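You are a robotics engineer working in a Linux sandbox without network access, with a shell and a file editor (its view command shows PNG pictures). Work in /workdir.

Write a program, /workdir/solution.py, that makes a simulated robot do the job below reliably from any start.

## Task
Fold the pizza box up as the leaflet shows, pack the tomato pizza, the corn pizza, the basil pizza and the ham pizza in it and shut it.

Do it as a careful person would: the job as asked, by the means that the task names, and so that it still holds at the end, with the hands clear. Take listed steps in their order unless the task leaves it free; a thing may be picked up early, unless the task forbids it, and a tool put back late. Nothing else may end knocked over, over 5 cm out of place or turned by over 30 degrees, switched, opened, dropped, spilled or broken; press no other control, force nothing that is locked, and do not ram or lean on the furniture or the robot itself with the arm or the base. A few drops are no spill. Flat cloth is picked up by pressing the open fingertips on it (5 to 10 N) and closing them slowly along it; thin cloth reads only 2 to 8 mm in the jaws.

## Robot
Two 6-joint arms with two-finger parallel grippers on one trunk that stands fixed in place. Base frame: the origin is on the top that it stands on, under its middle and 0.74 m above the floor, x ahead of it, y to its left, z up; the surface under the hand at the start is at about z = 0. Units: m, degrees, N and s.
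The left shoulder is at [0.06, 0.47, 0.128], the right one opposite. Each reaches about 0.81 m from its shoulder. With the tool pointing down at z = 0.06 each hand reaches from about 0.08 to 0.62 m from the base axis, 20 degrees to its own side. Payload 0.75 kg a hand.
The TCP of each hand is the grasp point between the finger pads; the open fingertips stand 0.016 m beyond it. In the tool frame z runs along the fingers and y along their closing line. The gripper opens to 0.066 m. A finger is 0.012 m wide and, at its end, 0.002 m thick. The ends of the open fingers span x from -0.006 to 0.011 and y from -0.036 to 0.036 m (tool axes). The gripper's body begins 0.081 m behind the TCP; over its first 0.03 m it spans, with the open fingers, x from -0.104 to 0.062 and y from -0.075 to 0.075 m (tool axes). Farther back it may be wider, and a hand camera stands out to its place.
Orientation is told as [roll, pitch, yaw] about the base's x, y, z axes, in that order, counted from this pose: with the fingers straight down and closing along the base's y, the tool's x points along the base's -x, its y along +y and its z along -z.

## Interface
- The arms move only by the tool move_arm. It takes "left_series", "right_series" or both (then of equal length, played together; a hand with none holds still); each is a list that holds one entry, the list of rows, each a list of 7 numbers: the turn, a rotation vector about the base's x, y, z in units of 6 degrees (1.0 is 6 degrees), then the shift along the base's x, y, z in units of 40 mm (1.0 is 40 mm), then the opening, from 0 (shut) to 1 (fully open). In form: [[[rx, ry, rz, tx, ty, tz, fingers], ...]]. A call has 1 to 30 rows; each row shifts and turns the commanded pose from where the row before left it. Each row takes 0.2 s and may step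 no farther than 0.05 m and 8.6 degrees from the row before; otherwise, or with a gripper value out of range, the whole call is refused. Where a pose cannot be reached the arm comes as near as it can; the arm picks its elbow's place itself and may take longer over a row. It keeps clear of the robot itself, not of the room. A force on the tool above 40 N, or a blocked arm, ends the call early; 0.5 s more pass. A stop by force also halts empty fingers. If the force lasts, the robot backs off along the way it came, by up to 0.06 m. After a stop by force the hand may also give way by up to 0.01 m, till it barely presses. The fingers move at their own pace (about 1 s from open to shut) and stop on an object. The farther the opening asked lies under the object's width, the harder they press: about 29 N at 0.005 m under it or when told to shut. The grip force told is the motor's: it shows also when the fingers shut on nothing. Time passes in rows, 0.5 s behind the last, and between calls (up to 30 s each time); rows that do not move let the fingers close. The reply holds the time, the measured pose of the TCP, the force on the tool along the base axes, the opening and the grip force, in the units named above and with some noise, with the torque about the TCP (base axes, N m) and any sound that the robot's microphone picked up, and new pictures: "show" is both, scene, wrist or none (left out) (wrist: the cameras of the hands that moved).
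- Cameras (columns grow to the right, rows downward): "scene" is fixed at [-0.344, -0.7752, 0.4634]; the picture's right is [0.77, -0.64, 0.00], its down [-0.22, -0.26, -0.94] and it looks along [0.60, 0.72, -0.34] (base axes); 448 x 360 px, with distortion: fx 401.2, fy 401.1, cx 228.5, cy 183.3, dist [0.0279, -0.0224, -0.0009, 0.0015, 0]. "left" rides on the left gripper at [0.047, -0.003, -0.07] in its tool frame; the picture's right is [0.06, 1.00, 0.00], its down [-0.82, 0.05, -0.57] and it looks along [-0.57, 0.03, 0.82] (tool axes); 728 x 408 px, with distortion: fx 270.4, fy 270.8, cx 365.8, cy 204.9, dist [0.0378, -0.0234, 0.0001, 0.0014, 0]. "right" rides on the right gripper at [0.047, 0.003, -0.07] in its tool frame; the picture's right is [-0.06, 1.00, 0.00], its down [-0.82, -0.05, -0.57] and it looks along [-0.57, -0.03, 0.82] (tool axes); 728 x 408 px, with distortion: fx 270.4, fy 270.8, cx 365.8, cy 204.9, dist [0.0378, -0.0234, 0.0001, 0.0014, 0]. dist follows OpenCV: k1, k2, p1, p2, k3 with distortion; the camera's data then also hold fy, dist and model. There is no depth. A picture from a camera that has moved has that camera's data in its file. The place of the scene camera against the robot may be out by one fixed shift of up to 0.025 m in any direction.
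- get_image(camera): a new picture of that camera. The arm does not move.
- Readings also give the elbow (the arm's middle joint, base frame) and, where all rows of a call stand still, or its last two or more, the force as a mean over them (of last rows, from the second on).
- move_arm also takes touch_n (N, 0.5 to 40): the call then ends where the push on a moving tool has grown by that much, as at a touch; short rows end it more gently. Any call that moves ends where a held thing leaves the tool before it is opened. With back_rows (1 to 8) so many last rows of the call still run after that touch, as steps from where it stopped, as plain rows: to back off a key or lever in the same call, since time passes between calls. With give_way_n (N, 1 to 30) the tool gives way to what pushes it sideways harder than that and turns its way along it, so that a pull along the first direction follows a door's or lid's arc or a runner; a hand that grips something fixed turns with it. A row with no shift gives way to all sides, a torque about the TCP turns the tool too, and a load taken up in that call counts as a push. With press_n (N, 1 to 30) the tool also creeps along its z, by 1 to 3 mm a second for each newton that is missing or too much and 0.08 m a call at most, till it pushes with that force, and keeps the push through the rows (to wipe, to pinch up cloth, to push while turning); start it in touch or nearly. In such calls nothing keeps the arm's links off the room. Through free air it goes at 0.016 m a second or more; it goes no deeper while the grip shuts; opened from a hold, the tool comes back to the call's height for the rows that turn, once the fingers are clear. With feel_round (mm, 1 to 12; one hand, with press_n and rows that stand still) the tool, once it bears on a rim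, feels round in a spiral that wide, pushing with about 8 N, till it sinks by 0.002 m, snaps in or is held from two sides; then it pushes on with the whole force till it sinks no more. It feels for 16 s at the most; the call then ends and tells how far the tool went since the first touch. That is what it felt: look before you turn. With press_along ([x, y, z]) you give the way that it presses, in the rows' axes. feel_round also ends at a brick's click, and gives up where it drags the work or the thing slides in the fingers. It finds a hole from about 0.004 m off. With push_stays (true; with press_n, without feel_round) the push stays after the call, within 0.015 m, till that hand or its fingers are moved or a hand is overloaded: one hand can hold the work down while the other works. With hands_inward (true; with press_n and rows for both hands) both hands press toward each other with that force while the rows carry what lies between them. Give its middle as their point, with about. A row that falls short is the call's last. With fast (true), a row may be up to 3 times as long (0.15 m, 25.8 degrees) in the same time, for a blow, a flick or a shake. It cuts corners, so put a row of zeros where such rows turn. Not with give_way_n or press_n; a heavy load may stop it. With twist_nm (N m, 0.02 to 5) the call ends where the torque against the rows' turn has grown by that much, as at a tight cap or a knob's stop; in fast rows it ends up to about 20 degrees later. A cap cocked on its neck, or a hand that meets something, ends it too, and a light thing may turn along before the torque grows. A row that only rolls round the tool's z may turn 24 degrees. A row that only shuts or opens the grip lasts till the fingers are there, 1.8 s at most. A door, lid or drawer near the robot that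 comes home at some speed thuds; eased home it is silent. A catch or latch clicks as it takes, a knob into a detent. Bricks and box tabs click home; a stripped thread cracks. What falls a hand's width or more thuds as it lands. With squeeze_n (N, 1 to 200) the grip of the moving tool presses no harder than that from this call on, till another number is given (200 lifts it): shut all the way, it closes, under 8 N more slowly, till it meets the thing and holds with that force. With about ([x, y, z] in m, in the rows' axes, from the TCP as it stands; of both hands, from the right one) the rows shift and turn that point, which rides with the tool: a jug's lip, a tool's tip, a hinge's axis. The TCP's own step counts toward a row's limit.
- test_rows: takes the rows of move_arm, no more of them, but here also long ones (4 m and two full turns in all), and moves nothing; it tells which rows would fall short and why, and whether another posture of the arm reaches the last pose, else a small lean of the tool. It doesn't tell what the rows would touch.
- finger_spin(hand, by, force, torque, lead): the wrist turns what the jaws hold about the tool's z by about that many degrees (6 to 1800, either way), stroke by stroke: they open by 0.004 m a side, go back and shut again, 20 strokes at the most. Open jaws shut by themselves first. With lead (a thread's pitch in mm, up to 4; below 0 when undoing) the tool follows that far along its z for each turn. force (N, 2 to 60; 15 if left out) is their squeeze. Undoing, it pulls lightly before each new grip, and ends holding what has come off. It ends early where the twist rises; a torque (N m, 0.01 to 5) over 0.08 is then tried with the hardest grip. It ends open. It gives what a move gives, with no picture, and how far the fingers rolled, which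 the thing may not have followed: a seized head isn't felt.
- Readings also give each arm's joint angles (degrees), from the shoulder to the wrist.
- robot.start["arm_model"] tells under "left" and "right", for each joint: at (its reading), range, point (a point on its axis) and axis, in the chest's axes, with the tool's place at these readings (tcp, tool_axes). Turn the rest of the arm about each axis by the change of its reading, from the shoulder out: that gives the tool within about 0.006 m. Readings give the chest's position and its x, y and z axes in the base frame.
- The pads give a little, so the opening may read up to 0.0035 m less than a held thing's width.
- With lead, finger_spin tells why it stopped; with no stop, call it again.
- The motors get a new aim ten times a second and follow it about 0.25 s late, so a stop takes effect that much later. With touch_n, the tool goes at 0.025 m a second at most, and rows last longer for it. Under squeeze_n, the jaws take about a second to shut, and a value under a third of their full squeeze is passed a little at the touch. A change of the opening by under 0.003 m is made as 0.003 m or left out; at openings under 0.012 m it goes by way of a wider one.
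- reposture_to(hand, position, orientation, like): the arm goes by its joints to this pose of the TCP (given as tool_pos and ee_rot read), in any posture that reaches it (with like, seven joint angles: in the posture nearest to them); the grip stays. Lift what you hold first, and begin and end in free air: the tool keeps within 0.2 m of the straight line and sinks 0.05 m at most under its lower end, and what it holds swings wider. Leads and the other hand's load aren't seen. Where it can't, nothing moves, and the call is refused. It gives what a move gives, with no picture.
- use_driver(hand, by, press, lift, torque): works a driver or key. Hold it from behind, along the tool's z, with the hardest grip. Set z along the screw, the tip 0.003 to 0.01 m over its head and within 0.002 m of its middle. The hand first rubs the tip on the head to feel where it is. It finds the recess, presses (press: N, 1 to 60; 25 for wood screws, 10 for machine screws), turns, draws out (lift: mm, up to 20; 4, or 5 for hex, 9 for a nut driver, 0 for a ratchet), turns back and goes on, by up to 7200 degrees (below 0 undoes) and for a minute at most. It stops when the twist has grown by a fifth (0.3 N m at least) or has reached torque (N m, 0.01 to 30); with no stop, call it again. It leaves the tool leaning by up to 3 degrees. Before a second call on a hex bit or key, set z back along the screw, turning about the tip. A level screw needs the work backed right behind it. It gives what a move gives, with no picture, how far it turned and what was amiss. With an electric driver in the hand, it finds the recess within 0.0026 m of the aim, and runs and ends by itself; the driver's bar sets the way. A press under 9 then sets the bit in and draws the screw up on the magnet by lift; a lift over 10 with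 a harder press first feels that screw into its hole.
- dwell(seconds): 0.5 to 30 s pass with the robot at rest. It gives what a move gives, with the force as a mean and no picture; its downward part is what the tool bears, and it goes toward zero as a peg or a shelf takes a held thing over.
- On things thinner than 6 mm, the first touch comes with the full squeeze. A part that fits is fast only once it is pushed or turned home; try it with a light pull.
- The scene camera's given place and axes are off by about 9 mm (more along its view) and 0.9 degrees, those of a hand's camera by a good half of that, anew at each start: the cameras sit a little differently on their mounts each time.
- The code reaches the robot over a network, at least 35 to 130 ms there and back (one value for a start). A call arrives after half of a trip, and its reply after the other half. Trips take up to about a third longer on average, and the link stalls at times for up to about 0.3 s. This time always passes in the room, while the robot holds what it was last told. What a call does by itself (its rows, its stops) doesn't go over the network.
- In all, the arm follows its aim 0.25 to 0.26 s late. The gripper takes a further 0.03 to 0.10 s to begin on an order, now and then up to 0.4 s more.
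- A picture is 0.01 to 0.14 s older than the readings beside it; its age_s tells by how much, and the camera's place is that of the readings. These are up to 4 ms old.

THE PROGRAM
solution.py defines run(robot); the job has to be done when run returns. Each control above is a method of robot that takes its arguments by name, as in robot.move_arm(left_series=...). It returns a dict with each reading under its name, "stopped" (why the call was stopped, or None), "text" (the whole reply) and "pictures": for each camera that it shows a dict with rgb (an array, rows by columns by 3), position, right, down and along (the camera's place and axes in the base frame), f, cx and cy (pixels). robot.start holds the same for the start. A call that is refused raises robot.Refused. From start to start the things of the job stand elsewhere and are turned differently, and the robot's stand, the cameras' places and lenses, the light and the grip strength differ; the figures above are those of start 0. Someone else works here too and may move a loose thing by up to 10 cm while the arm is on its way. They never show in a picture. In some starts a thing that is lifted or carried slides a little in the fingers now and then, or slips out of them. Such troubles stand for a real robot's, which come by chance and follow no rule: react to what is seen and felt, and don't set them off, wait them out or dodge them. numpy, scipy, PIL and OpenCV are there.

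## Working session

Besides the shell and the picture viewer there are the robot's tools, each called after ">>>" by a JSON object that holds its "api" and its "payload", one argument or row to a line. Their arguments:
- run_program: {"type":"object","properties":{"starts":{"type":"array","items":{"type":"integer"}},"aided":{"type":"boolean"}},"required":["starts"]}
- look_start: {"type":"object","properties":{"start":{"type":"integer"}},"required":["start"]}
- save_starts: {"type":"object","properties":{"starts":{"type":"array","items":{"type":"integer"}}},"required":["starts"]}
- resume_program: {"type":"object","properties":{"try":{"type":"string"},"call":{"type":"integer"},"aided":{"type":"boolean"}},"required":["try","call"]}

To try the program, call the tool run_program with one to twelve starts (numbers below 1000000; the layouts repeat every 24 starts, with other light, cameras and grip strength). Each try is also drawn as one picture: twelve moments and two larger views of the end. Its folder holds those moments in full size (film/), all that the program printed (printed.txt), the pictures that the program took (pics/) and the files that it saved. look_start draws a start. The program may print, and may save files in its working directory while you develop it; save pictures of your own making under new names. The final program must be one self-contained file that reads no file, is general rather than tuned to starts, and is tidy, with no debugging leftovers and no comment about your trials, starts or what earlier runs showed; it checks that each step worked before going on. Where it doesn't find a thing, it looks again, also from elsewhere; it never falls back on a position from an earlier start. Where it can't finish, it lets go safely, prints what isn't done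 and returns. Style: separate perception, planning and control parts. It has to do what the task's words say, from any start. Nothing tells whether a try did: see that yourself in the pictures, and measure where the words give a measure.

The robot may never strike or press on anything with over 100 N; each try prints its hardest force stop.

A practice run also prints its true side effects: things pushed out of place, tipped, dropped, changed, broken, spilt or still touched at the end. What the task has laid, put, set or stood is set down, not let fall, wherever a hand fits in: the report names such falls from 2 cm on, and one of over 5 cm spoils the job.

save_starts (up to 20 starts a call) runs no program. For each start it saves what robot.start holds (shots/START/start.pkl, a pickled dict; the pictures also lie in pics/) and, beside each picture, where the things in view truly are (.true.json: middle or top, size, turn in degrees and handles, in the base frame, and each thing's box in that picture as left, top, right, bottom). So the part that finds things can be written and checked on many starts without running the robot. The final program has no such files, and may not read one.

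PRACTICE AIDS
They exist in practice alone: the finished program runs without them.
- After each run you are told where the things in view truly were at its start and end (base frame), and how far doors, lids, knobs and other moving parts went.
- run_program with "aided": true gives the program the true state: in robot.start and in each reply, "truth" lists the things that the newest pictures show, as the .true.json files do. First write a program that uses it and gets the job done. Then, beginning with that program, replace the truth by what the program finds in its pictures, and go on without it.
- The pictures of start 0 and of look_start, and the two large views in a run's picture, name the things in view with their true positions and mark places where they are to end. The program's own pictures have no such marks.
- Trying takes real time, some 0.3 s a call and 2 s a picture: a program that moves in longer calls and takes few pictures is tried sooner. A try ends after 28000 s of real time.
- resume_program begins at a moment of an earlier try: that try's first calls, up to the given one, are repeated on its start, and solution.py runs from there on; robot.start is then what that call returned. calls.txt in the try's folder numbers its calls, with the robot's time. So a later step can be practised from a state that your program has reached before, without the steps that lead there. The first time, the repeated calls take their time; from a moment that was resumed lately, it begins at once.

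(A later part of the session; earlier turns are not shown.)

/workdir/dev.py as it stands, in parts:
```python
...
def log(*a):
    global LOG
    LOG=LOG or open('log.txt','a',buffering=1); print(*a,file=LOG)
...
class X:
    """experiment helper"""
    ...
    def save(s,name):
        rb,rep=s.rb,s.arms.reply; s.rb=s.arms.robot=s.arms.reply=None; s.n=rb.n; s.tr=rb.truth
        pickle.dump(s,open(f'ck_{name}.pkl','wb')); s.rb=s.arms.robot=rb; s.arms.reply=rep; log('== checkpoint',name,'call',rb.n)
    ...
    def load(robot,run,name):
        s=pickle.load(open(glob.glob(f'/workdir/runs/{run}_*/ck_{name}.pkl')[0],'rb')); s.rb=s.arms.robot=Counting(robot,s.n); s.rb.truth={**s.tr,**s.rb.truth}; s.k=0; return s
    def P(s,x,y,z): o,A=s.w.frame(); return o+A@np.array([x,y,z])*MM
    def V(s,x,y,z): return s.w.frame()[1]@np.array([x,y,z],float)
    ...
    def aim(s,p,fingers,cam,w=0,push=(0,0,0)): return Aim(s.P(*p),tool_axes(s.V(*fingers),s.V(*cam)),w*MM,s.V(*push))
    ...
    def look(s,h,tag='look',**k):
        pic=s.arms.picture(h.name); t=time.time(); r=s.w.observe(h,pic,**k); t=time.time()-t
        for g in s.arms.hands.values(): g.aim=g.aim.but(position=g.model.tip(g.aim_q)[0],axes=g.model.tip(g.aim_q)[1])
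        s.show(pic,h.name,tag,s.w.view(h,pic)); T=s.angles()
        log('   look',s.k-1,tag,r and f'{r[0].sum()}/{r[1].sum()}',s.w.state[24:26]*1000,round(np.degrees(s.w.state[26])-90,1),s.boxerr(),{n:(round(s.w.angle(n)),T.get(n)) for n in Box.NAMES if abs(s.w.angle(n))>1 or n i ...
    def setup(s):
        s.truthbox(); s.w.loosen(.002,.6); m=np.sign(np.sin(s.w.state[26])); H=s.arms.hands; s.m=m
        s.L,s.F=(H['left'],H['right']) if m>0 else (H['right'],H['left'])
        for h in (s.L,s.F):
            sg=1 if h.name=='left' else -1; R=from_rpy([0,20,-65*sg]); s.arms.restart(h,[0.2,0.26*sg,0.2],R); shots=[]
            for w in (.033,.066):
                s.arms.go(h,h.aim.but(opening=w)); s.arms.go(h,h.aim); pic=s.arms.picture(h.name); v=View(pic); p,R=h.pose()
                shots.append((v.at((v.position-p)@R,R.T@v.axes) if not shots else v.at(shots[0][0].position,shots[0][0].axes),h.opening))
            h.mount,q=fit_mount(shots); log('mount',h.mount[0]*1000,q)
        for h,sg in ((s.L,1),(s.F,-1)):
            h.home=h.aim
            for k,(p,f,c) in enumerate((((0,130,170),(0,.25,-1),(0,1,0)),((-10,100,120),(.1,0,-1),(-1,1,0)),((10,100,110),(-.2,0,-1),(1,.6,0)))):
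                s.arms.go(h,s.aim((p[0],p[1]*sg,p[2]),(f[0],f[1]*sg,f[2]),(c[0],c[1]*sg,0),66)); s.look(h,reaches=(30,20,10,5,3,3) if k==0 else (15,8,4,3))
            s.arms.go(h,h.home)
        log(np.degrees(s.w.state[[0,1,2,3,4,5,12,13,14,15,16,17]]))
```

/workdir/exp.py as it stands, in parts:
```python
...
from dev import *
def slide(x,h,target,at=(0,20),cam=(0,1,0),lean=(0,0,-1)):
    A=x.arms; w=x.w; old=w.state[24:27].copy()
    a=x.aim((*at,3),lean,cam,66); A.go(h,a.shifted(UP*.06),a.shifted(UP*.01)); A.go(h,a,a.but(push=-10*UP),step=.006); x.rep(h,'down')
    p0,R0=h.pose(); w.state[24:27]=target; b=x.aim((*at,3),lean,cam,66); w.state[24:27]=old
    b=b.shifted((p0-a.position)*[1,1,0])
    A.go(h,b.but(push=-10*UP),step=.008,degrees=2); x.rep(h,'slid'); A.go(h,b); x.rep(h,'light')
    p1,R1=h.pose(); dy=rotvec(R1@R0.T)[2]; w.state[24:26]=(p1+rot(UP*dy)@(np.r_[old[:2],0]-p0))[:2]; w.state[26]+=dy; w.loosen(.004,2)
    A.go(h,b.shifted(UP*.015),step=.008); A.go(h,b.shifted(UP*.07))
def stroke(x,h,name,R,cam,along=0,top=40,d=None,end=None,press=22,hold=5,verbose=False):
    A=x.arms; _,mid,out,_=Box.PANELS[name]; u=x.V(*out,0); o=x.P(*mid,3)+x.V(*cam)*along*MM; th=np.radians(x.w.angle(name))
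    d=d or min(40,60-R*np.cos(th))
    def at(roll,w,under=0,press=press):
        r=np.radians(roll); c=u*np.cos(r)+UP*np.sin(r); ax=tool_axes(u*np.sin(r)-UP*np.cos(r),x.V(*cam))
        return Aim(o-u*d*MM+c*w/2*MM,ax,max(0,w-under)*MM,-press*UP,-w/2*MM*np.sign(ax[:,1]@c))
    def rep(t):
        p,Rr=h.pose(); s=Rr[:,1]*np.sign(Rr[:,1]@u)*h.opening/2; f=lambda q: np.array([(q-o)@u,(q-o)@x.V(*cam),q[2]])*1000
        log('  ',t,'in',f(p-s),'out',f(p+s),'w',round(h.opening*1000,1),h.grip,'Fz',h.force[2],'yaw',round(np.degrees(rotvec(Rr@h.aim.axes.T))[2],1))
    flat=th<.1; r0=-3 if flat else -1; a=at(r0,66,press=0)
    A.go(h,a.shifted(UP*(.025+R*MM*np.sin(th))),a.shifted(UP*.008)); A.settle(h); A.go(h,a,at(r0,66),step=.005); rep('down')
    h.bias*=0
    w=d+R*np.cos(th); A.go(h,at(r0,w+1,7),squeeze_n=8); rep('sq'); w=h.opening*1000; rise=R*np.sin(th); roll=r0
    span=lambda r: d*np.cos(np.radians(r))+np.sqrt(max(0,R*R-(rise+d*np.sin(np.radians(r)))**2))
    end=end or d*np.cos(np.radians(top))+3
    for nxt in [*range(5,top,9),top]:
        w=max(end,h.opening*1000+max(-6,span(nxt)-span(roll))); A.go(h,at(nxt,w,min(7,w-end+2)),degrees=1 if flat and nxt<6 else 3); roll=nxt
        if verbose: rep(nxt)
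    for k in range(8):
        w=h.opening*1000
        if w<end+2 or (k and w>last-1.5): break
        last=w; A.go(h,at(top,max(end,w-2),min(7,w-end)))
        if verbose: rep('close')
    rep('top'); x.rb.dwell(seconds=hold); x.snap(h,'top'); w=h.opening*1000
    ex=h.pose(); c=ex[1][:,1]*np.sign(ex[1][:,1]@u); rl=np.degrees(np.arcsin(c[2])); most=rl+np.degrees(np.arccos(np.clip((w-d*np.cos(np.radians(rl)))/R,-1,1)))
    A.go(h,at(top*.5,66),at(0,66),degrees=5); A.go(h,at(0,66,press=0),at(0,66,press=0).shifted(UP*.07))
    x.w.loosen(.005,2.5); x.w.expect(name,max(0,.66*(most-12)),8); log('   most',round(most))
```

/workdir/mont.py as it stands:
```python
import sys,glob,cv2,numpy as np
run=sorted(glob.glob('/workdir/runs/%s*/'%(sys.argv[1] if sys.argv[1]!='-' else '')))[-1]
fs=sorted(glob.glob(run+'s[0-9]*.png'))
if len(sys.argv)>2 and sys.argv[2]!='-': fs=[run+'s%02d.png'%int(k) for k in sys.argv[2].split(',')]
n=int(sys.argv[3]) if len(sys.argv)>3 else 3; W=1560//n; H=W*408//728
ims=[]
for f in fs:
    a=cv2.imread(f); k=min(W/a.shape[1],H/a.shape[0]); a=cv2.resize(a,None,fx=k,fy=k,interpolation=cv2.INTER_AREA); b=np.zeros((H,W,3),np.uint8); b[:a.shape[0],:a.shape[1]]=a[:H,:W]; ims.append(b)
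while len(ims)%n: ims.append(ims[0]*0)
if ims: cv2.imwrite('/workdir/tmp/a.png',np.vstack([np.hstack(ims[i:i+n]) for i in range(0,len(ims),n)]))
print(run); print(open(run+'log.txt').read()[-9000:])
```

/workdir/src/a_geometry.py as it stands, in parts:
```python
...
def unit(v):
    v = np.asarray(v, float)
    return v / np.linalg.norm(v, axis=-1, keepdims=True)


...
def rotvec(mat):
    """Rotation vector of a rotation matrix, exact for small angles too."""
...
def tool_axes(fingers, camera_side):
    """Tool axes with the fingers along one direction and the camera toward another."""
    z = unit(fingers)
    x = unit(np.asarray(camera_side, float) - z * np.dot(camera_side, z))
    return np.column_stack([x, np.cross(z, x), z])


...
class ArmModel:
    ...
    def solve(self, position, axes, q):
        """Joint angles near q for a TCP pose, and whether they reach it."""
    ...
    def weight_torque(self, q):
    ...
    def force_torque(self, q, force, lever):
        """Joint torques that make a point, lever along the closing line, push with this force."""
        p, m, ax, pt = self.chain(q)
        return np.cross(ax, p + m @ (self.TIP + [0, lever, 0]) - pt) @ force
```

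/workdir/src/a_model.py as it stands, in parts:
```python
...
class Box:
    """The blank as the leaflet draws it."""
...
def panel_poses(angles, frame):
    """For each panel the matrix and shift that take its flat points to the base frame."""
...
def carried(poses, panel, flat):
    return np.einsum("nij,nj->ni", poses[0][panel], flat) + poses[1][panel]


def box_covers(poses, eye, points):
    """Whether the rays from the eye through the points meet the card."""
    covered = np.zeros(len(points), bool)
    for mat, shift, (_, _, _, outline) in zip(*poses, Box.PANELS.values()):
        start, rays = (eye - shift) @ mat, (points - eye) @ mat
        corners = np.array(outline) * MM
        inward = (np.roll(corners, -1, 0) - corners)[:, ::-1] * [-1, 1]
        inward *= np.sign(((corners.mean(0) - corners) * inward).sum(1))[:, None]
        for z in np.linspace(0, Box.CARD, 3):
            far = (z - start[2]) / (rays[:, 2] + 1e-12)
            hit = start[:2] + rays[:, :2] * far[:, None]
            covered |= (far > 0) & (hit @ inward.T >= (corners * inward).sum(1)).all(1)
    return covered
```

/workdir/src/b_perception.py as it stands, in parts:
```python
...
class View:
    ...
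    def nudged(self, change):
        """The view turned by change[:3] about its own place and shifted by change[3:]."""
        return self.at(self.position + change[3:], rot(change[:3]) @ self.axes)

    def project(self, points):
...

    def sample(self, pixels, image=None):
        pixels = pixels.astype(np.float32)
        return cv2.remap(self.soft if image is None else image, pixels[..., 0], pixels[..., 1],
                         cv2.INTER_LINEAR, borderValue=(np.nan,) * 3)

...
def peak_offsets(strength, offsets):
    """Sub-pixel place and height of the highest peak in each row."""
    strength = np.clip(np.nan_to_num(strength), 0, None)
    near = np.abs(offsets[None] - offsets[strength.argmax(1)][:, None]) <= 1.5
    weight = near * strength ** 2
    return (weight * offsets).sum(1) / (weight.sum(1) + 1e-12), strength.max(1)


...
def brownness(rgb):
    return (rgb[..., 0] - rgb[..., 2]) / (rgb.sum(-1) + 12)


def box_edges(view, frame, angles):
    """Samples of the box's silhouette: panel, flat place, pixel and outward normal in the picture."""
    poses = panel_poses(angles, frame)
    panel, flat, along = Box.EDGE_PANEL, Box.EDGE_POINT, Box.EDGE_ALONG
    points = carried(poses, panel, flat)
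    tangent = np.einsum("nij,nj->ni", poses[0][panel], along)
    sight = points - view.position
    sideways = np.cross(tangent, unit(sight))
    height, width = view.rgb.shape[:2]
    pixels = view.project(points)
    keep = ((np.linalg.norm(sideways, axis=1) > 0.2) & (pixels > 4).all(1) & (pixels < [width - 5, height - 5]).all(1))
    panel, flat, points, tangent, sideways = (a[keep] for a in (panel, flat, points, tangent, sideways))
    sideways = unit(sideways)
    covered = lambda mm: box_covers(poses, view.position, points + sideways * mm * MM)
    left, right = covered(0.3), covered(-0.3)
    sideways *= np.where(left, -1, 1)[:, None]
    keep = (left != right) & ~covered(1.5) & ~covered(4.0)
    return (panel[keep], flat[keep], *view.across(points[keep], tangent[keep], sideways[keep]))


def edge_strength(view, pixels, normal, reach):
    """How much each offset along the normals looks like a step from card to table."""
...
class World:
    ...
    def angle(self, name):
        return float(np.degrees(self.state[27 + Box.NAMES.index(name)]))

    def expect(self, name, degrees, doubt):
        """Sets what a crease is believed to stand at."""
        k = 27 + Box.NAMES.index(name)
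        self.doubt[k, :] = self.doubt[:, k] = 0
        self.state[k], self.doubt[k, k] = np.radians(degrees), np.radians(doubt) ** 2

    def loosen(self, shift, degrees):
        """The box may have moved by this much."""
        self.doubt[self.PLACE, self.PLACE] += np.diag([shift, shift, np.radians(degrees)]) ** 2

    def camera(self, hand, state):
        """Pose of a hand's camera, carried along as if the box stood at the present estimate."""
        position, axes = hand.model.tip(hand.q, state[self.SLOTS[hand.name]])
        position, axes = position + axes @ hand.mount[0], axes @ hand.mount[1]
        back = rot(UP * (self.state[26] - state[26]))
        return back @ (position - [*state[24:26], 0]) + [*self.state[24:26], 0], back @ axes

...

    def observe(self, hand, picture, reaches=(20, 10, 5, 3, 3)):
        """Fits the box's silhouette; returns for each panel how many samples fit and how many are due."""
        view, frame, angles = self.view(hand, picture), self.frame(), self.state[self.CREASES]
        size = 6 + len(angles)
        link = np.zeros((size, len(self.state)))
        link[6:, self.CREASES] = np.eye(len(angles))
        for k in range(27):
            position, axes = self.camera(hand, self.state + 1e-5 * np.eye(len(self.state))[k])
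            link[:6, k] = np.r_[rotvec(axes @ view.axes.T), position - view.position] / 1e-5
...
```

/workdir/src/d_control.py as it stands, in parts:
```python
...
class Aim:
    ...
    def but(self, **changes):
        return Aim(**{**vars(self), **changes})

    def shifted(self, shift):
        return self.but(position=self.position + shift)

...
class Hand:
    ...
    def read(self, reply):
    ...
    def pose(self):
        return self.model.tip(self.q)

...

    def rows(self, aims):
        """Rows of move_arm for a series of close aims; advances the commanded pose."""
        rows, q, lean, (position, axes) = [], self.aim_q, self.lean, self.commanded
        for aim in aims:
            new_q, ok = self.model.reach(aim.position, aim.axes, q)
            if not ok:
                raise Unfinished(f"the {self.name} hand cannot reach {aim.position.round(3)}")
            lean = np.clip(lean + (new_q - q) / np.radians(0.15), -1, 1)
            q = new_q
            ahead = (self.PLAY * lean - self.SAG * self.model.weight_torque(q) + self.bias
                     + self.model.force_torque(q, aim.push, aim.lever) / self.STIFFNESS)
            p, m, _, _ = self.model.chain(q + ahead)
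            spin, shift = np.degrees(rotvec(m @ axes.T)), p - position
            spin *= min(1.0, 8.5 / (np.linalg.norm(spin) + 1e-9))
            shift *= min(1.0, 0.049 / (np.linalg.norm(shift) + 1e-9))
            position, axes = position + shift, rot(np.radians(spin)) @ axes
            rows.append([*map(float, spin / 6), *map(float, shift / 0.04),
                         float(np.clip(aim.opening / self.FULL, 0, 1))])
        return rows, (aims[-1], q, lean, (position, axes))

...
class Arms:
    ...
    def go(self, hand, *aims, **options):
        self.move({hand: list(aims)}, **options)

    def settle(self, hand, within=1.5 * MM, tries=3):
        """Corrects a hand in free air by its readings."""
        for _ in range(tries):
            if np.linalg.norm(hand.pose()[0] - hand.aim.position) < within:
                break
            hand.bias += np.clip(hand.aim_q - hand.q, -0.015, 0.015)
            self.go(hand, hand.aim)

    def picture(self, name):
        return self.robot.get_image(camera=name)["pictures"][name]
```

```bash
cd /workdir; python3 mont.py - 3,8 2
```

```text
/workdir/runs/019_start0/
down L tip [20.   1.5  2.6] err [-0.   1.5 -0.4] [-0.  -0.1 -0.1] w 65.7 0.0 force [ 1.8  1.3 14.6]
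(0, 0.02) L tip [28.3 16.   3. ] err [-1.6 -1.4 -0. ] [-0.2 -0.1  0.1] w 66.1 0.1 force [-1.1 -4.6  4.3]
   snap 0  {} box [ 6.2 14.3  0.5] 0.4 tilt 0
(0, 0.04) L tip [38.5 34.2  2.9] err [-1.2 -0.6 -0.1] [-0.1 -0.2  0.1] w 66.1 0.1 force [-1.  -4.   3.3]
   snap 1  {} box [15.6 30.9  0.5] 0.4 tilt 0
(0, 0.06) L tip [47.5 51.3  2.6] err [-2.1 -0.9 -0.4] [-0.3 -0.2  0.1] w 66.1 0.1 force [-1.7 -4.3  5.2]
   snap 2  {} box [23.6 47.   0.5] 1.4 tilt 0
(0, 0.08) L tip [56.9 69.4  2.8] err [-2.6 -0.2 -0.2] [-0.2 -0.1 -0. ] w 66.1 0.1 force [-1.2 -3.8  4.7]
   snap 3  {} box [31.6 63.2  0.5] 1.4 tilt 0
(0, 0.04) L tip [42.8 38.7  2.7] err [ 3.   3.9 -0.3] [ 0.5 -0.2  0.1] w 65.7 0.1 force [ 2.8  7.2 13.3]
   snap 4  {'far front ear': 1} box [18.  33.   0.5] 0.4 tilt 0
(0, 0) L tip [23.   2.5  2.8] err [ 3.   2.5 -0.2] [ 0.4 -0.1  0. ] w 65.7 0.0 force [ 3.   6.9 12.1]
   snap 5  {} box [-0.9 -2.3  0.5] -0.6 tilt 0
(-0.03, 0) L tip [ 1.3 12.8  3. ] err [ 7.4 -2.  -0. ] [-0.4 -0.3  0.5] w 65.4 0.1 force [ 2.6 -2.4  6.2]
   snap 6  {} box [-21.    6.8   0.5] -2.6 tilt 0
(-0.06, 0) L tip [-26.8  28.3   2.9] err [ 5.4 -1.3 -0.1] [-0.3 -0.4  0.4] w 65.7 0.0 force [ 0.9 -3.5  5.3]
   snap 7  {} box [-47.2  19.4   0.5] -3.6 tilt 0
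(-0.08, 0) L tip [-43.8  38.3   2.4] err [ 5.8 -1.2 -0.6] [-0.  -0.2  0.6] w 65.7 0.0 force [ 1.4 -3.3  5.3]
   snap 8  {} box [-62.9  28.2   0.5] -4.6 tilt 0
(0, 0) L tip [10.5  3.1  2.7] err [-9.5  3.1 -0.3] [ 0.2  0.1 -0.8] w 65.7 0.1 force [-3.1  3.3  8.5]
   snap 9  {} box [-13.7  -6.6   0.5] -3.6 tilt 0
```

```bash
cd /workdir; python3 - <<'E'
s=open('src/d_control.py').read()
s=s.replace('''        rows, q, lean, (position, axes) = [], self.aim_q, self.lean, self.commanded
''','''        rows, q, lean, (position, axes) = [], self.aim_q, self.lean, self.commanded
        strain = self.strain(q, self.aim)
''')
s=s.replace('''            lean = np.clip(lean + (new_q - q) / np.radians(0.15), -1, 1)
            q = new_q
            ahead = (self.PLAY * lean - self.SAG * self.model.weight_torque(q) + self.bias
                     + self.model.force_torque(q, aim.push, aim.lever) / self.STIFFNESS)
''','''            new_strain = self.strain(new_q, aim)
            lean = np.clip(lean + (new_q - q + 0.3 * (new_strain - strain)) / np.radians(0.15), -1, 1)
            q, strain = new_q, new_strain
            ahead = self.PLAY * lean - self.SAG * self.model.weight_torque(q) + self.bias + strain
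''')
s=s.replace('''    def rows(self, aims):''','''    def strain(self, q, aim):
        """How far the joints' command must lie ahead for the aim's push."""
        return self.model.force_torque(q, aim.push, aim.lever) / self.STIFFNESS

    def rows(self, aims):''')
open('src/d_control.py','w').write(s)
s=open('exp.py').read()
a=s.index('def slide'); b=s.index('def stroke')
s=s[:a]+'''def follow(x,h,before):
    p0,R0=before; p1,R1=h.pose(); w=x.w; dy=rotvec(R1@R0.T)[2]; w.state[24:26]=(p1+rot(UP*dy)@(np.r_[w.state[24:26],0]-p0))[:2]; w.state[26]+=dy; w.loosen(.004,2)
def drag(x,h,shift):
    A=x.arms; a=x.aim((0,20,3),(0,0,-1),(0,1,0),66); A.go(h,a.shifted(UP*.06),a.shifted(UP*.01)); A.go(h,a,a.but(push=-7*UP),step=.006)
    before=h.pose(); b=a.shifted(shift); A.go(h,b.but(push=-7*UP),b,step=.008); follow(x,h,before)
    A.go(h,b.shifted(UP*.015),step=.008); A.go(h,b.shifted(UP*.07))
def carry(x,h,target,s=1):
    A=x.arms; w=x.w; old=w.state[24:27].copy(); n='far wall' if s>0 else 'near wall'
    at=lambda z,wd: x.aim((s*87,20,z),(0,0,-1),(0,1,0),wd)
    A.go(h,at(75,50),at(20,50)); A.go(h,at(20,0),squeeze_n=200); A.go(h,at(20,0)); x.rep(h,'grip'); before=h.pose()
    a=at(24,0); w.state[24:27]=target; b,c,d=at(24,0),at(20,0),at(75,50); w.state[24:27]=old
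    A.go(h,a,b,c,step=.01,degrees=3); x.rep(h,'moved'); follow(x,h,before); A.go(h,c.but(opening=.05),d)
'''+s[b:]
s=s.replace("press=22","press=18").replace("squeeze_n=8","squeeze_n=6.5")
open('exp.py','w').write(s)
E
cat > solution.py <<'E'
import sys; sys.path.insert(0,'/workdir')
from exp import *
def run(robot):
    x=X.load(robot,'018','cal'); A=x.arms; F,L=x.F,x.L
    see=lambda s=0: (A.go(L,x.aim((s*50,90,110),(0,0,-1),(0,1,0),66)),x.look(L))
    far=max(x.P(136,y,0)[0] for y in (-135,130))
    drag(x,L,np.array([min(0,.32-far),x.m*max(0,.115-x.m*x.w.state[25]),0])); see(); x.save('slid')
    for s,n in ((1,'far wall'),(-1,'near wall')):
        for k in range(4):
            stroke(x,L,n,50,(0,1,0),20,top=40 if k<2 else 45,verbose=k==2); see(s)
            if x.w.angle(n)>72: break
        x.save(n[:3])
        if s>0: carry(x,L,[.2,.115*x.m,np.pi/2*x.m]); see()
E
```

```text
(no output)
```

>>> {"api": "resume_program", "payload": {
  "try": "runs/018_start0",
  "call": 28,
  "aided": true
}}

```text
start 0: the program ran to its end; ended at 192 s after 100 calls; force stops 0; side effects: none; picture: runs/020_start0/film.png
truly, at the start (base frame, m): pizza box middle [0.188, 0.071, 0.002], turned 29.0 degrees; tomato pizza middle [0.112, -0.203, 0.021], turned -85.0 degrees; pizza box inside top [0.187, 0.072, 0.003], turned 29.0 degrees; corn pizza middle [0.115, -0.297, 0.021], turned -2.0 degrees; basil pizza middle [0.219, -0.292, 0.021], turned 94.0 degrees; ham pizza middle [0.215, -0.198, 0.021], turned 179.0 degrees; pizza box right lid wing middle [0.164, 0.322, 0.002], turned to 0.0 degrees (shut 90.0, open 0.0); wooden serving board middle [0.165, -0.247, 0.006], turned -88.0 degrees; pizza box right back ear middle [0.229, 0.227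, 0.002], turned to 0.0 degrees (shut 90.0, open 0.0); leaflet middle [0.462, 0.102, 0.133], turned -88.0 degrees
truly, at the end (base frame, m): pizza box middle [0.151, 0.106, 0.002], turned 29.0 degrees; tomato pizza middle [0.112, -0.203, 0.021], turned -85.0 degrees; pizza box inside top [0.15, 0.108, 0.003], turned 29.0 degrees; corn pizza middle [0.115, -0.297, 0.021], turned -2.0 degrees; basil pizza middle [0.219, -0.292, 0.021], turned 94.0 degrees; ham pizza middle [0.215, -0.198, 0.021], turned 179.0 degrees; pizza box back wall middle [0.095, 0.209, 0.002], turned to 0.0 degrees (shut 90.0, open 0.0); pizza box right back ear middle [0.193, 0.262, 0.002], turned to 0.6 degrees (shut 90.0, open 0.0); pizza box right side middle [0.249, 0.16, 0.002], turned to 0.2 degrees (shut 90.0, open 0.0); pizza box left back ear middle [-0.003, 0.155, 0.002], turned to 0.7 degrees (shut 90.0, open 0.0); pizza box lid middle [0.041, 0.307, 0.002], turned to -0.0 degrees (shut 90.0, open 0.0); wooden serving board middle [0.165, -0.247, 0.006], turned -88.0 degrees; pizza box right lid wing middle [0.128, 0.358, 0.002], turned to 0.1 degrees (shut 90.0, open 0.0); pizza box left side middle [0.053, 0.053, 0.002], turned to 0.5 degrees (shut 90.0, open 0.0); pizza box left lid wing middle [-0.05, 0.261, 0.002], turned to 0.0 degrees (shut 90.0, open 0.0); pizza box front wall middle [0.207, 0.004, 0.002], turned to 0.6 degrees (shut 90.0, open 0.0)
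truly, parts that move: pizza box right lid wing turns from 90 (shut) to 0 (open) degrees: 0 at the start, 0 to 0.1 on the way, 0.1 at the end; pizza box right back ear turns from 90 (shut) to 0 (open) degrees: 0 at the start, 0 to 0.6 on the way, 0.6 at the end; pizza box back wall turns from 90 (shut) to 0 (open) degrees: -0 at the start, -0 to 0.2 on the way, 0 at the end; pizza box lid turns from 90 (shut) to 0 (open) degrees: 0 at the start, -0.2 to 0 on the way, -0 at the end; pizza box right side turns from 90 (shut) to 0 (open) degrees: 0 at the start, -0.1 to 8.5 on the way, 0.2 at the end; pizza box left front ear turns from 90 (shut) to 0 (open) degrees: -0 at the start, -0 to 0.5 on the way, 0.5 at the end; pizza box inner wall turns from 90 (shut) to 0 (open) degrees: 0 at the start, 0 to 0 on the way, -0 at the end; pizza box lid flap turns from 90 (shut) to 0 (open) degrees: 0 at the start, 0 to 0 on the way, 0 at the end
```

```bash
cd /workdir; python3 mont.py - - 5
```

```text
/workdir/runs/020_start0/
   look 0 look 173/254 [147.7 106.6] 28.4 box [-2.7 -1.5  0.5] -0.4 tilt 0 {}
== checkpoint slid call 35
   down in [-8.2 -2.9  2.5] out [57.8 -3.6 -0. ] w 66.1 0.2 Fz 12.6 yaw -0.6
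   sq in [-7.8 -2.8  2.4] out [48.7 -3.5  0.1] w 56.6 6.0 Fz 19.4 yaw -0.7
   top in [-7.8  0.8  3. ] out [0.6 1.  9.5] w 10.6 0.0 Fz 27.3 yaw 1.5
   snap 1 top {} box [-2.2 -0.6  0.5] 0.6 tilt 0
   most 125
   look 2 look 102/199 [147.1 107.4] 28.9 box [-1.6 -0.7  0.5] 0.1 tilt 0 {'far wall': (50, None)}
   down in [-25.9  -2.3   2.8] out [38.7 -2.9  2.5] w 64.6 0.1 Fz 21.2 yaw -0.5
   sq in [-23.3  -1.9   2.4] out [38.3 -2.6  2.5] w 61.6 5.2 Fz 19.6 yaw -0.6
   top in [-23.3  -1.2   3. ] out [-8.3 -0.5 14.6] w 19.0 0.1 Fz 23.7 yaw 2.1
   snap 3 top {} box [-2.1 -1.6  0.5] 0.1 tilt 0
   most 131
   look 4 look 127/219 [146.5 108. ] 28.6 box [-3.1 -0.6  0.5] -0.6 tilt 0 {'far wall': (52, None)}
   down in [-28.1  -0.1   3.1] out [36.9 -1.   2.7] w 65.0 0.1 Fz 16.5 yaw -0.7
   sq in [-28.2   0.1   2.5] out [37.2 -0.9  2.7] w 65.4 8.6 Fz 24.7 yaw -0.8
   5 in [-27.9   0.5   2.5] out [25.9  0.3  7.4] w 54.0 0.1 Fz 12.2 yaw -0.2
   14 in [-27.6   0.6   2.5] out [12.3  1.  11.9] w 41.0 0.1 Fz 17.1 yaw 0.5
   23 in [-27.6   0.9   2.7] out [-0.7  1.4 13.5] w 28.9 0.0 Fz 20.1 yaw 1.1
   32 in [-27.6   0.9   3. ] out [-11.1   1.4  12.5] w 19.0 0.0 Fz 20.9 yaw 1.6
   41 in [-27.7   0.7   3.1] out [-13.7   1.3  14.3] w 17.9 0.1 Fz 26.6 yaw 2.0
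   45 in [-27.7   1.    3.1] out [-14.5   1.5  15.2] w 17.9 0.1 Fz 26.9 yaw 1.9
   top in [-27.7   1.    3.1] out [-14.5   1.5  15.2] w 17.9 0.1 Fz 26.9 yaw 1.9
   snap 5 top {} box [-2.3 -1.   0.5] -0.6 tilt 0
   most 137
   look 6 look 116/212 [146.7 108.4] 28.7 box [-2.2 -0.3  0.5] 0.3 tilt 0 {'far wall': (52, None)}
   down in [-27.7   1.2   2.5] out [37.7 -0.   2.6] w 65.4 0.1 Fz 16.7 yaw -1.1
   sq in [-27.3   1.1   2.3] out [35.8  0.   2.4] w 63.1 7.2 Fz 24.6 yaw -1.0
   top in [-27.1   1.4   3. ] out [-13.7   2.   15.3] w 18.2 0.1 Fz 27.5 yaw 2.3
   snap 7 top {} box [-2.2 -0.3  0.5] 0.3 tilt 0
   most 136
   look 8 look 111/202 [146.4 109.1] 28.7 box [-2.3 -1.2  0.5] 0.3 tilt 0 {'far wall': (53, None)}
== checkpoint far call 106
grip L tip [87.5 22.5 18.7] err [ 0.5  2.5 -1.3] [ 0.3 -0.  -0.2] w 0.0 22.5 force [ 0.5 -0.6  0.5]
moved L tip [135.5 -41.5  18.9] err [-0.2  3.3 -1.1] [ 0.5 -0.   0.2] w 0.0 22.9 force [-0.5  0.4  0. ]
   look 9 look 12/224 [195.6 109.3] 2.1 box [-50.7  -0.4   0.5] 26.9 tilt 0 {'far wall': (53, None)}
   down in [-8.3  2.1  3.7] out [56.2  0.6  1.6] w 64.6 0.1 Fz 27.0 yaw 1.3
   sq in [1.  1.8 3. ] out [56.4  0.6  1.7] w 55.5 0.3 Fz 26.9 yaw 1.2
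   top in [2.6 0.7 3.3] out [6.5 0.9 6.4] w 4.9 0.0 Fz 26.6 yaw -2.9
   snap 10 top {} box [-49.7  -1.4   0.5] 25.9 tilt 0
   most 132
   look 11 look 9/283 [193.7 105.3] -1.5 box [-42.7  -0.4   0.5] 30.5 tilt 0 {'near wall': (81, None), 'near back ear': (0, 1), 'far wall': (53, None)}
== checkpoint nea call 128
```

```bash
cd /workdir; python3 mont.py - 0,1,2,3 2 >/dev/null
```

```text
(no output)
```

View /workdir/tmp/a.png

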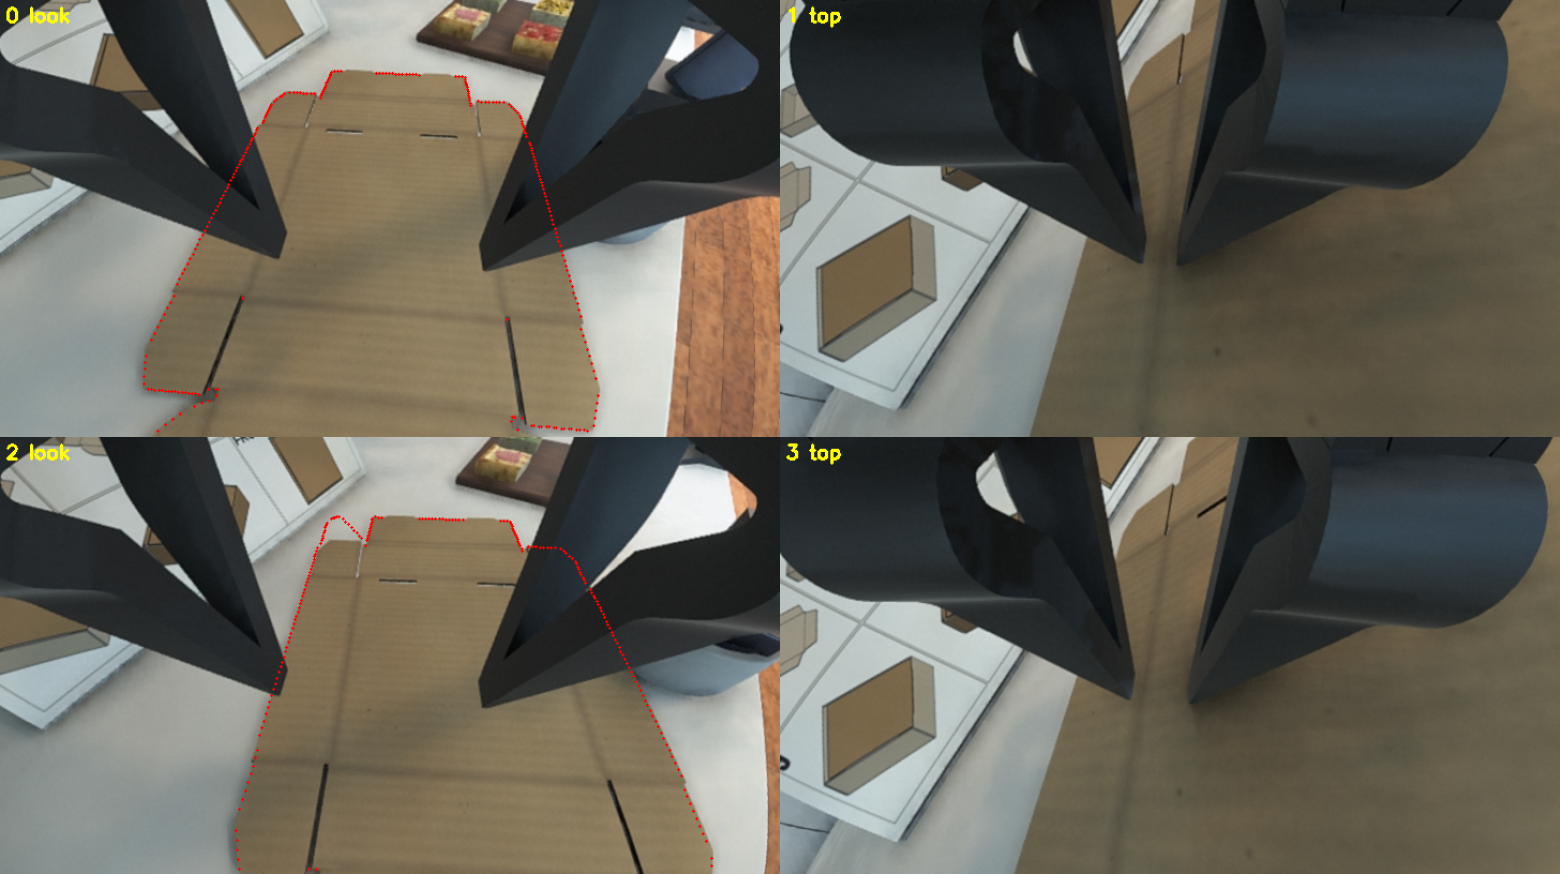

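```bash
cd /workdir; cat > solution.py <<'E'
import sys; sys.path.insert(0,'/workdir')
from exp import *
def run(robot):
    x=X.load(robot,'020','slid'); A=x.arms; h=x.L
    u=x.V(1,0,0); cam=(0,1,0)
    def at(roll,w,under=0,press=18):
        r=np.radians(roll); c=u*np.cos(r)+UP*np.sin(r); ax=tool_axes(u*np.sin(r)-UP*np.cos(r),x.V(*cam))
        return Aim(o-u*d*MM+c*w/2*MM,ax,max(0,w-under)*MM,-press*UP,-w/2*MM*np.sign(ax[:,1]@c))
    def rep(t):
        p,Rr=h.pose(); s=Rr[:,1]*np.sign(Rr[:,1]@u)*h.opening/2; A.picture(h.name); a=x.rb.fresh['right side']['now']
        log('  ',t,'in %.1f %.1f out %.1f %.1f'%((p-s-o)@u*1e3,(p-s)[2]*1e3,(p+s-o)@u*1e3,(p+s)[2]*1e3),'w',round(h.opening*1000,1),h.grip,'Fz',h.force[2],'angle',a,'tip above edge bottom %.1f'%((p+s)[2]*1e3-50*np.sin(np.radians(a))))
    o=x.P(86.5-2.5,20,3); d=10; a=at(-3,66,press=0)
    A.go(h,a.shifted(UP*.03),a.shifted(UP*.008)); A.go(h,a,at(-3,66),step=.005)
    for sq,deg,steps in ((6.5,1,(0,2,4,6,8)),(6.5,1,(8,)),(6.5,3,(8,)),(4,1,(3,8)),(4,3,(8,)),(10,1,(3,8)),(10,3,(8,)),(6.5,.5,(8,))):
        log('squeeze',sq,'deg',deg)
        A.go(h,at(-3,60,7),squeeze_n=sq); rep('sq')
        for r in steps: A.go(h,at(r,60,7),degrees=deg); rep(r)
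        A.go(h,at(8,66)); A.go(h,at(-3,66),degrees=3)
E
```

```text
(no output)
```

>>> {"api": "resume_program", "payload": {
  "try": "runs/020_start0",
  "call": 35,
  "aided": true
}}

```text
start 0: the program ran to its end; ended at 108 s after 62 calls; force stops 0; side effects: pizza box is still touched; picture: runs/021_start0/film.png
truly, at the start (base frame, m): pizza box middle [0.188, 0.071, 0.002], turned 29.0 degrees; tomato pizza middle [0.112, -0.203, 0.021], turned -85.0 degrees; pizza box inside top [0.187, 0.072, 0.003], turned 29.0 degrees; corn pizza middle [0.115, -0.297, 0.021], turned -2.0 degrees; basil pizza middle [0.219, -0.292, 0.021], turned 94.0 degrees; ham pizza middle [0.215, -0.198, 0.021], turned 179.0 degrees; pizza box right lid wing middle [0.164, 0.322, 0.002], turned to 0.0 degrees (shut 90.0, open 0.0); wooden serving board middle [0.165, -0.247, 0.006], turned -88.0 degrees; pizza box right back ear middle [0.229, 0.227, 0.002], turned to 0.0 degrees (shut 90.0, open 0.0); leaflet middle [0.462, 0.102, 0.133], turned -88.0 degrees
truly, at the end (base frame, m): pizza box middle [0.149, 0.104, 0.002], turned 28.0 degrees; tomato pizza middle [0.112, -0.203, 0.021], turned -85.0 degrees; pizza box inside top [0.148, 0.105, 0.003], turned 28.0 degrees; corn pizza middle [0.115, -0.297, 0.021], turned -2.0 degrees; basil pizza middle [0.219, -0.292, 0.021], turned 94.0 degrees; ham pizza middle [0.215, -0.198, 0.021], turned 179.0 degrees; pizza box right side middle [0.247, 0.157, 0.002], turned to 0.1 degrees (shut 90.0, open 0.0); pizza box right back ear middle [0.192, 0.259, 0.002], turned to 0.3 degrees (shut 90.0, open 0.0); pizza box right front ear middle [0.302, 0.053, 0.002], turned to 0.0 degrees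 (shut 90.0, open 0.0); pizza box back wall middle [0.094, 0.207, 0.002], turned to 0.1 degrees (shut 90.0, open 0.0); pizza box front wall middle [0.204, 0.001, 0.002], turned to 0.0 degrees (shut 90.0, open 0.0); wooden serving board middle [0.165, -0.247, 0.006], turned -88.0 degrees; pizza box wall top middle [0.217, -0.024, 0.002], turned to 0.0 degrees (shut 90.0, open 0.0); pizza box right lid wing middle [0.129, 0.356, 0.002], turned to 0.0 degrees (shut 90.0, open 0.0); pizza box inner wall middle [0.23, -0.049, 0.002], turned to -0.0 degrees (shut 90.0, open 0.0); pizza box left side middle [0.05, 0.051, 0.002], turned to 0.1 degrees (shut 90.0, open 0.0)
truly, parts that move: pizza box right lid wing turns from 90 (shut) to 0 (open) degrees: 0 at the start, 0 to 0 on the way, 0 at the end; pizza box right back ear turns from 90 (shut) to 0 (open) degrees: 0 at the start, 0 to 0.3 on the way, 0.3 at the end; pizza box back wall turns from 90 (shut) to 0 (open) degrees: -0 at the start, -0 to 0.1 on the way, 0.1 at the end; pizza box lid turns from 90 (shut) to 0 (open) degrees: 0 at the start, 0 to 0 on the way, 0 at the end; pizza box right side turns from 90 (shut) to 0 (open) degrees: 0 at the start, 0 to 12.6 on the way, 0.1 at the end; pizza box left front ear turns from 90 (shut) to 0 (open) degrees: -0 at the start, -0 to -0 on the way, 0 at the end; pizza box inner wall turns from 90 (shut) to 0 (open) degrees: 0 at the start, 0 to 0 on the way, -0 at the end; pizza box lid flap turns from 90 (shut) to 0 (open) degrees: 0 at the start, 0 to 0 on the way, 0 at the end
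```

```bash
cd /workdir; python3 mont.py - - 5
```

```text
/workdir/runs/021_start0/
squeeze 6.5 deg 1
   sq in -6.8 2.2 out 52.1 -0.1 w 58.9 4.4 Fz 28.1 angle 0.2 tip above edge bottom -0.2
   0 in -6.6 2.6 out 51.9 3.0 w 58.5 4.3 Fz 14.4 angle 3.4 tip above edge bottom 0.1
   2 in -6.8 2.4 out 51.7 4.9 w 58.5 4.0 Fz 14.7 angle 5.7 tip above edge bottom -0.0
   4 in -6.7 2.5 out 51.6 6.8 w 58.5 8.1 Fz 12.5 angle 7.9 tip above edge bottom -0.1
   6 in -6.7 2.5 out 51.1 8.5 w 58.1 7.5 Fz 12.8 angle 10.1 tip above edge bottom -0.3
   8 in -6.7 2.7 out 50.8 10.9 w 58.1 7.9 Fz 10.1 angle 12.4 tip above edge bottom 0.1
squeeze 6.5 deg 1
   sq in -6.7 2.4 out 58.2 -0.2 w 65.0 5.4 Fz 25.5 angle 0.1 tip above edge bottom -0.3
   8 in -6.9 2.5 out 45.8 9.9 w 53.2 0.1 Fz 10.1 angle 0.5 tip above edge bottom 9.5
squeeze 6.5 deg 3
   sq in -6.2 2.3 out 54.1 -0.1 w 60.4 0.1 Fz 27.6 angle 0.5 tip above edge bottom -0.6
   8 in -6.6 2.6 out 51.0 10.5 w 58.1 6.6 Fz 12.7 angle 12.6 tip above edge bottom -0.4
squeeze 4 deg 1
   sq in -5.4 2.4 out 53.1 0.1 w 58.5 8.1 Fz 26.5 angle 0.2 tip above edge bottom -0.1
   3 in -5.2 2.8 out 53.2 6.2 w 58.5 3.5 Fz 12.2 angle 6.1 tip above edge bottom 0.8
   8 in -5.2 2.8 out 47.9 10.2 w 53.6 0.0 Fz 9.4 angle 0.6 tip above edge bottom 9.6
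squeeze 4 deg 3
   sq in -4.6 2.5 out 53.8 0.2 w 58.5 1.0 Fz 26.4 angle 0.6 tip above edge bottom -0.3
   8 in -4.6 2.7 out 48.5 10.0 w 53.6 0.1 Fz 5.7 angle 0.4 tip above edge bottom 9.7
squeeze 10 deg 1
   sq in -4.5 2.4 out 53.5 -0.1 w 58.1 7.9 Fz 24.1 angle 0.4 tip above edge bottom -0.4
   3 in -4.7 2.5 out 53.3 6.2 w 58.1 8.6 Fz 12.1 angle 7.6 tip above edge bottom -0.4
   8 in -4.9 3.0 out 52.3 11.0 w 57.8 8.4 Fz 8.3 angle 12.5 tip above edge bottom 0.1
squeeze 10 deg 3
   sq in -4.6 2.4 out 53.5 0.1 w 58.1 7.7 Fz 24.6 angle 0.1 tip above edge bottom 0.1
   8 in -4.9 2.6 out 52.3 10.9 w 57.8 7.9 Fz 11.1 angle 12.4 tip above edge bottom 0.2
squeeze 6.5 deg 0.5
   sq in -4.7 2.4 out 57.9 -0.1 w 62.7 0.1 Fz 22.3 angle 0.1 tip above edge bottom -0.2
   8 in -5.1 2.5 out 52.2 10.5 w 57.8 6.2 Fz 10.0 angle 11.9 tip above edge bottom 0.2
```

```bash
cd /workdir; python3 - <<'E'
s=open('src/a_model.py').read()
s=s.replace('''def box_covers(poses, eye, points):
    """Whether the rays from the eye through the points meet the card."""
    covered = np.zeros(len(points), bool)
    for mat, shift, (_, _, _, outline) in zip(*poses, Box.PANELS.values()):
''','''def borne_by(name):
    """Marks the panel of this name and those that hang on it."""
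    marks = np.zeros(len(Box.NAMES), bool)
    for k, (panel, (parent, *_)) in enumerate(Box.PANELS.items()):
        marks[k] = panel == name or (parent is not None and marks[Box.NAMES.index(parent)])
    return marks


def box_covers(poses, eye, points, which=None):
    """Whether the rays from the eye through the points meet the card (of the marked panels)."""
    covered = np.zeros(len(points), bool)
    for k, (mat, shift, (_, _, _, outline)) in enumerate(zip(*poses, Box.PANELS.values())):
        if which is not None and not which[k]:
            continue
''')
open('src/a_model.py','w').write(s)
s=open('src/b_perception.py').read()
s=s.replace('''    def sample(self''','''    def rays(self, pixels):
        """Directions of the rays through pixels, scaled to a depth of one."""
        matrix = np.array([[self.focal[0], 0, self.centre[0]], [0, self.focal[1], self.centre[1]], [0, 0, 1]])
        flat = cv2.undistortPoints(np.asarray(pixels, float).reshape(-1, 1, 2), matrix, self.dist)[:, 0]
        return np.column_stack([flat, np.ones(len(flat))]) @ self.axes.T

    def sample(self''')
s=s.replace('''def box_edges(view, frame, angles):
    """Samples of the box's silhouette: panel, flat place, pixel and outward normal in the picture."""''','''def card_map(view):
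    """1 where the picture shows card, -1 where it shows something pale, 0 where it is too dark to tell."""
    brown, light = brownness(view.soft), view.soft.mean(-1)
    return ((brown > 0.11) & (light > 40)).astype(np.float32) - ((brown < 0.08) & (light > 85))


def scan_crease(view, frame, angles, name, believed, doubt):
    """The angle of one crease at which its panels cover the most card and the least table."""
    k, moving, angles = Box.NAMES.index(name), borne_by(name), angles.copy()
    marks = card_map(view)[::3, ::3]
    rows, columns = np.nonzero(marks)
    points, marks = view.position + view.rays(np.column_stack([columns, rows]) * 3), marks[rows, columns]
    poses = panel_poses(angles, frame)
    hinge = carried(poses, [k], np.array([[*Box.PANELS[name][1], 0]]) * MM)[0] - view.position
    near = np.linalg.norm(np.cross(unit(points - view.position), hinge), axis=1) < 0.26
    keep = near & ~box_covers(poses, view.position, points, ~moving)
    trials, scores = np.radians(np.arange(0, 150, 3.0)), []
    for angles[k] in trials:
        scores.append(marks[keep][box_covers(panel_poses(angles, frame), view.position, points[keep], moving)].sum())
    scores = np.array(scores) - 12 * np.log1p(((trials - believed) / doubt) ** 2)
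    return trials[scores.argmax()]


def box_edges(view, frame, angles):
    """Samples of the box's silhouette: panel, flat place, pixel and outward normal in the picture."""''')
a=s.index("    def observe(self")
s=s[:a]+'''    def observe(self, hand, picture, reach=20):
        """Updates the state from one picture; returns for each panel how many samples fit and how many are due."""
        view = self.view(hand, picture)
        doubts = np.sqrt(np.diag(self.doubt)[self.CREASES])
        unsure = [name for name, doubt in zip(Box.NAMES, doubts) if doubt > np.radians(6)]
        start = np.zeros(6 + len(Box.NAMES))
        if unsure:
            fit = self.fit(hand, view, start, (reach, 10, 5), np.any([borne_by(name) for name in unsure], 0))
            if fit is None:
                return None
            start, reach = fit[0], 10
            for name in unsure:
                k = Box.NAMES.index(name)
                angle = scan_crease(view.nudged(start[:6]), self.frame(), self.state[self.CREASES], name,
                                    self.state[27 + k], doubts[k])
                self.expect(name, np.degrees(angle), np.degrees(doubts[k]))
        fit = self.fit(hand, view, start, (reach, reach / 2, 5, 3, 3))
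        if fit is None:
            return None
        change, link, prior, seen, counts = fit
        gain = self.doubt @ link.T @ prior
        self.state = self.state + gain @ change
        self.doubt = self.doubt - gain @ (np.linalg.inv(prior) - np.linalg.inv(prior + seen)) @ gain.T
        for name, model in self.models.items():
            model.correction = self.state[self.SLOTS[name]].copy()
        return counts

    def fit(self, hand, view, change, reaches, skipped=None):
        """The change of the view and of the creases that lays the box's silhouette on the picture's."""
        frame, angles = self.frame(), self.state[self.CREASES]
        link = np.zeros((len(change), len(self.state)))
        link[6:, self.CREASES] = np.eye(len(angles))
        for k in range(27):
            position, axes = self.camera(hand, self.state + 1e-5 * np.eye(len(self.state))[k])
            link[:6, k] = np.r_[rotvec(axes @ view.axes.T), position - view.position] / 1e-5
        prior = np.linalg.inv(link @ self.doubt @ link.T + np.diag(np.r_[self.VIEW_DOUBT, 0 * angles] ** 2))
        for reach in reaches:
            due, flat, pixels, normal = box_edges(view.nudged(change[:6]), frame, angles + change[6:])
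            if len(due) < 12:
                return None
            shift, height = peak_offsets(*edge_strength(view, pixels, normal, reach))
            ok = (height > 0.03) & (True if skipped is None else ~skipped[due])
            if ok.sum() < 12:
                return None
            panel, flat, target, normal = due[ok], flat[ok], (pixels + normal * shift[:, None])[ok], normal[ok]

            def misses(x):
                points = carried(panel_poses(angles + x[6:], frame), panel, flat)
                return ((view.nudged(x[:6]).project(points) - target) * normal).sum(1)
            miss = misses(change)
            jac = np.column_stack([(misses(change + 1e-5 * e) - miss) / 1e-5 for e in np.eye(len(change))])
            for k in range(5):
                weight = 0.7 / (1 + (miss / (reach if k < 2 else max(0.5, reach / 8))) ** 2)
                seen = jac.T @ (jac * weight[:, None])
                change = change - np.linalg.solve(seen + prior, jac.T @ (weight * miss) + prior @ change)
                miss = misses(change)
        count = lambda panels: np.bincount(panels, minlength=len(angles))
        return change, link, prior, seen, (count(panel[np.abs(miss) < 1.5]), count(due))
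'''
open('src/b_perception.py','w').write(s)
s=open('dev.py').read()
s=s.replace("s.look(h,reaches=(30,20,10,5,3,3) if k==0 else (15,8,4,3))","s.look(h,reach=30 if k==0 else 15)")
s=s.replace("pic=s.arms.picture(h.name); t=time.time();","pic=s.arms.picture(h.name); pickle.dump((s.w,h,pic,s.angles(),k),open(f'look{s.k:02d}.pkl','wb')); t=time.time();")
open('dev.py','w').write(s)
s=open('exp.py').read()
a=s.index("    A.go(h,a.shifted(UP*(.025"); b=s.index("    span=")
s=s[:a]+'''    w=d+R*np.cos(th); A.go(h,a.shifted(UP*(.025+R*MM*np.sin(th))),a.shifted(UP*.008)); A.settle(h); A.go(h,at(r0,66,press=2),step=.004); rep('down')
    h.bias*=0
    if flat: A.go(h,at(r0,w-1,press=2),at(r0,w-1,press=2),squeeze_n=9); rep('closed')
    A.go(h,at(r0,w-1 if flat else 66),at(r0,w-1,7),squeeze_n=9)
    if flat: A.go(h,at(0,w-1,7),degrees=.6)
    rep('sq'); rise=R*np.sin(th); roll=r0
'''+s[b:]
s=s.replace("for nxt in [*range(5,top,9),top]","for nxt in [*range(10,top,10),top]").replace("degrees=1 if flat and nxt<6 else 3","degrees=3")
s=s.replace("x.w.expect(name,max(0,.66*(most-12)),8)","x.w.expect(name,max(0,.66*(most-12)),10)")
open('exp.py','w').write(s)
E
cat > solution.py <<'E'
import sys; sys.path.insert(0,'/workdir')
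from exp import *
def run(robot):
    x=X.load(robot,'020','slid'); A=x.arms; F,L=x.F,x.L
    see=lambda s=0: (A.go(L,x.aim((s*50,90,110),(0,0,-1),(0,1,0),66)),x.look(L))
    for s,n in ((1,'far wall'),(-1,'near wall')):
        for k in range(4):
            stroke(x,L,n,50,(0,1,0),20,top=40 if k<2 else 45,verbose=k==2); see(s)
            if x.w.angle(n)>72: break
        else: return
        x.save(n[:3])
        if s>0: carry(x,L,[.2,.115*x.m,np.pi/2*x.m]); see()
E
```

```text
(no output)
```

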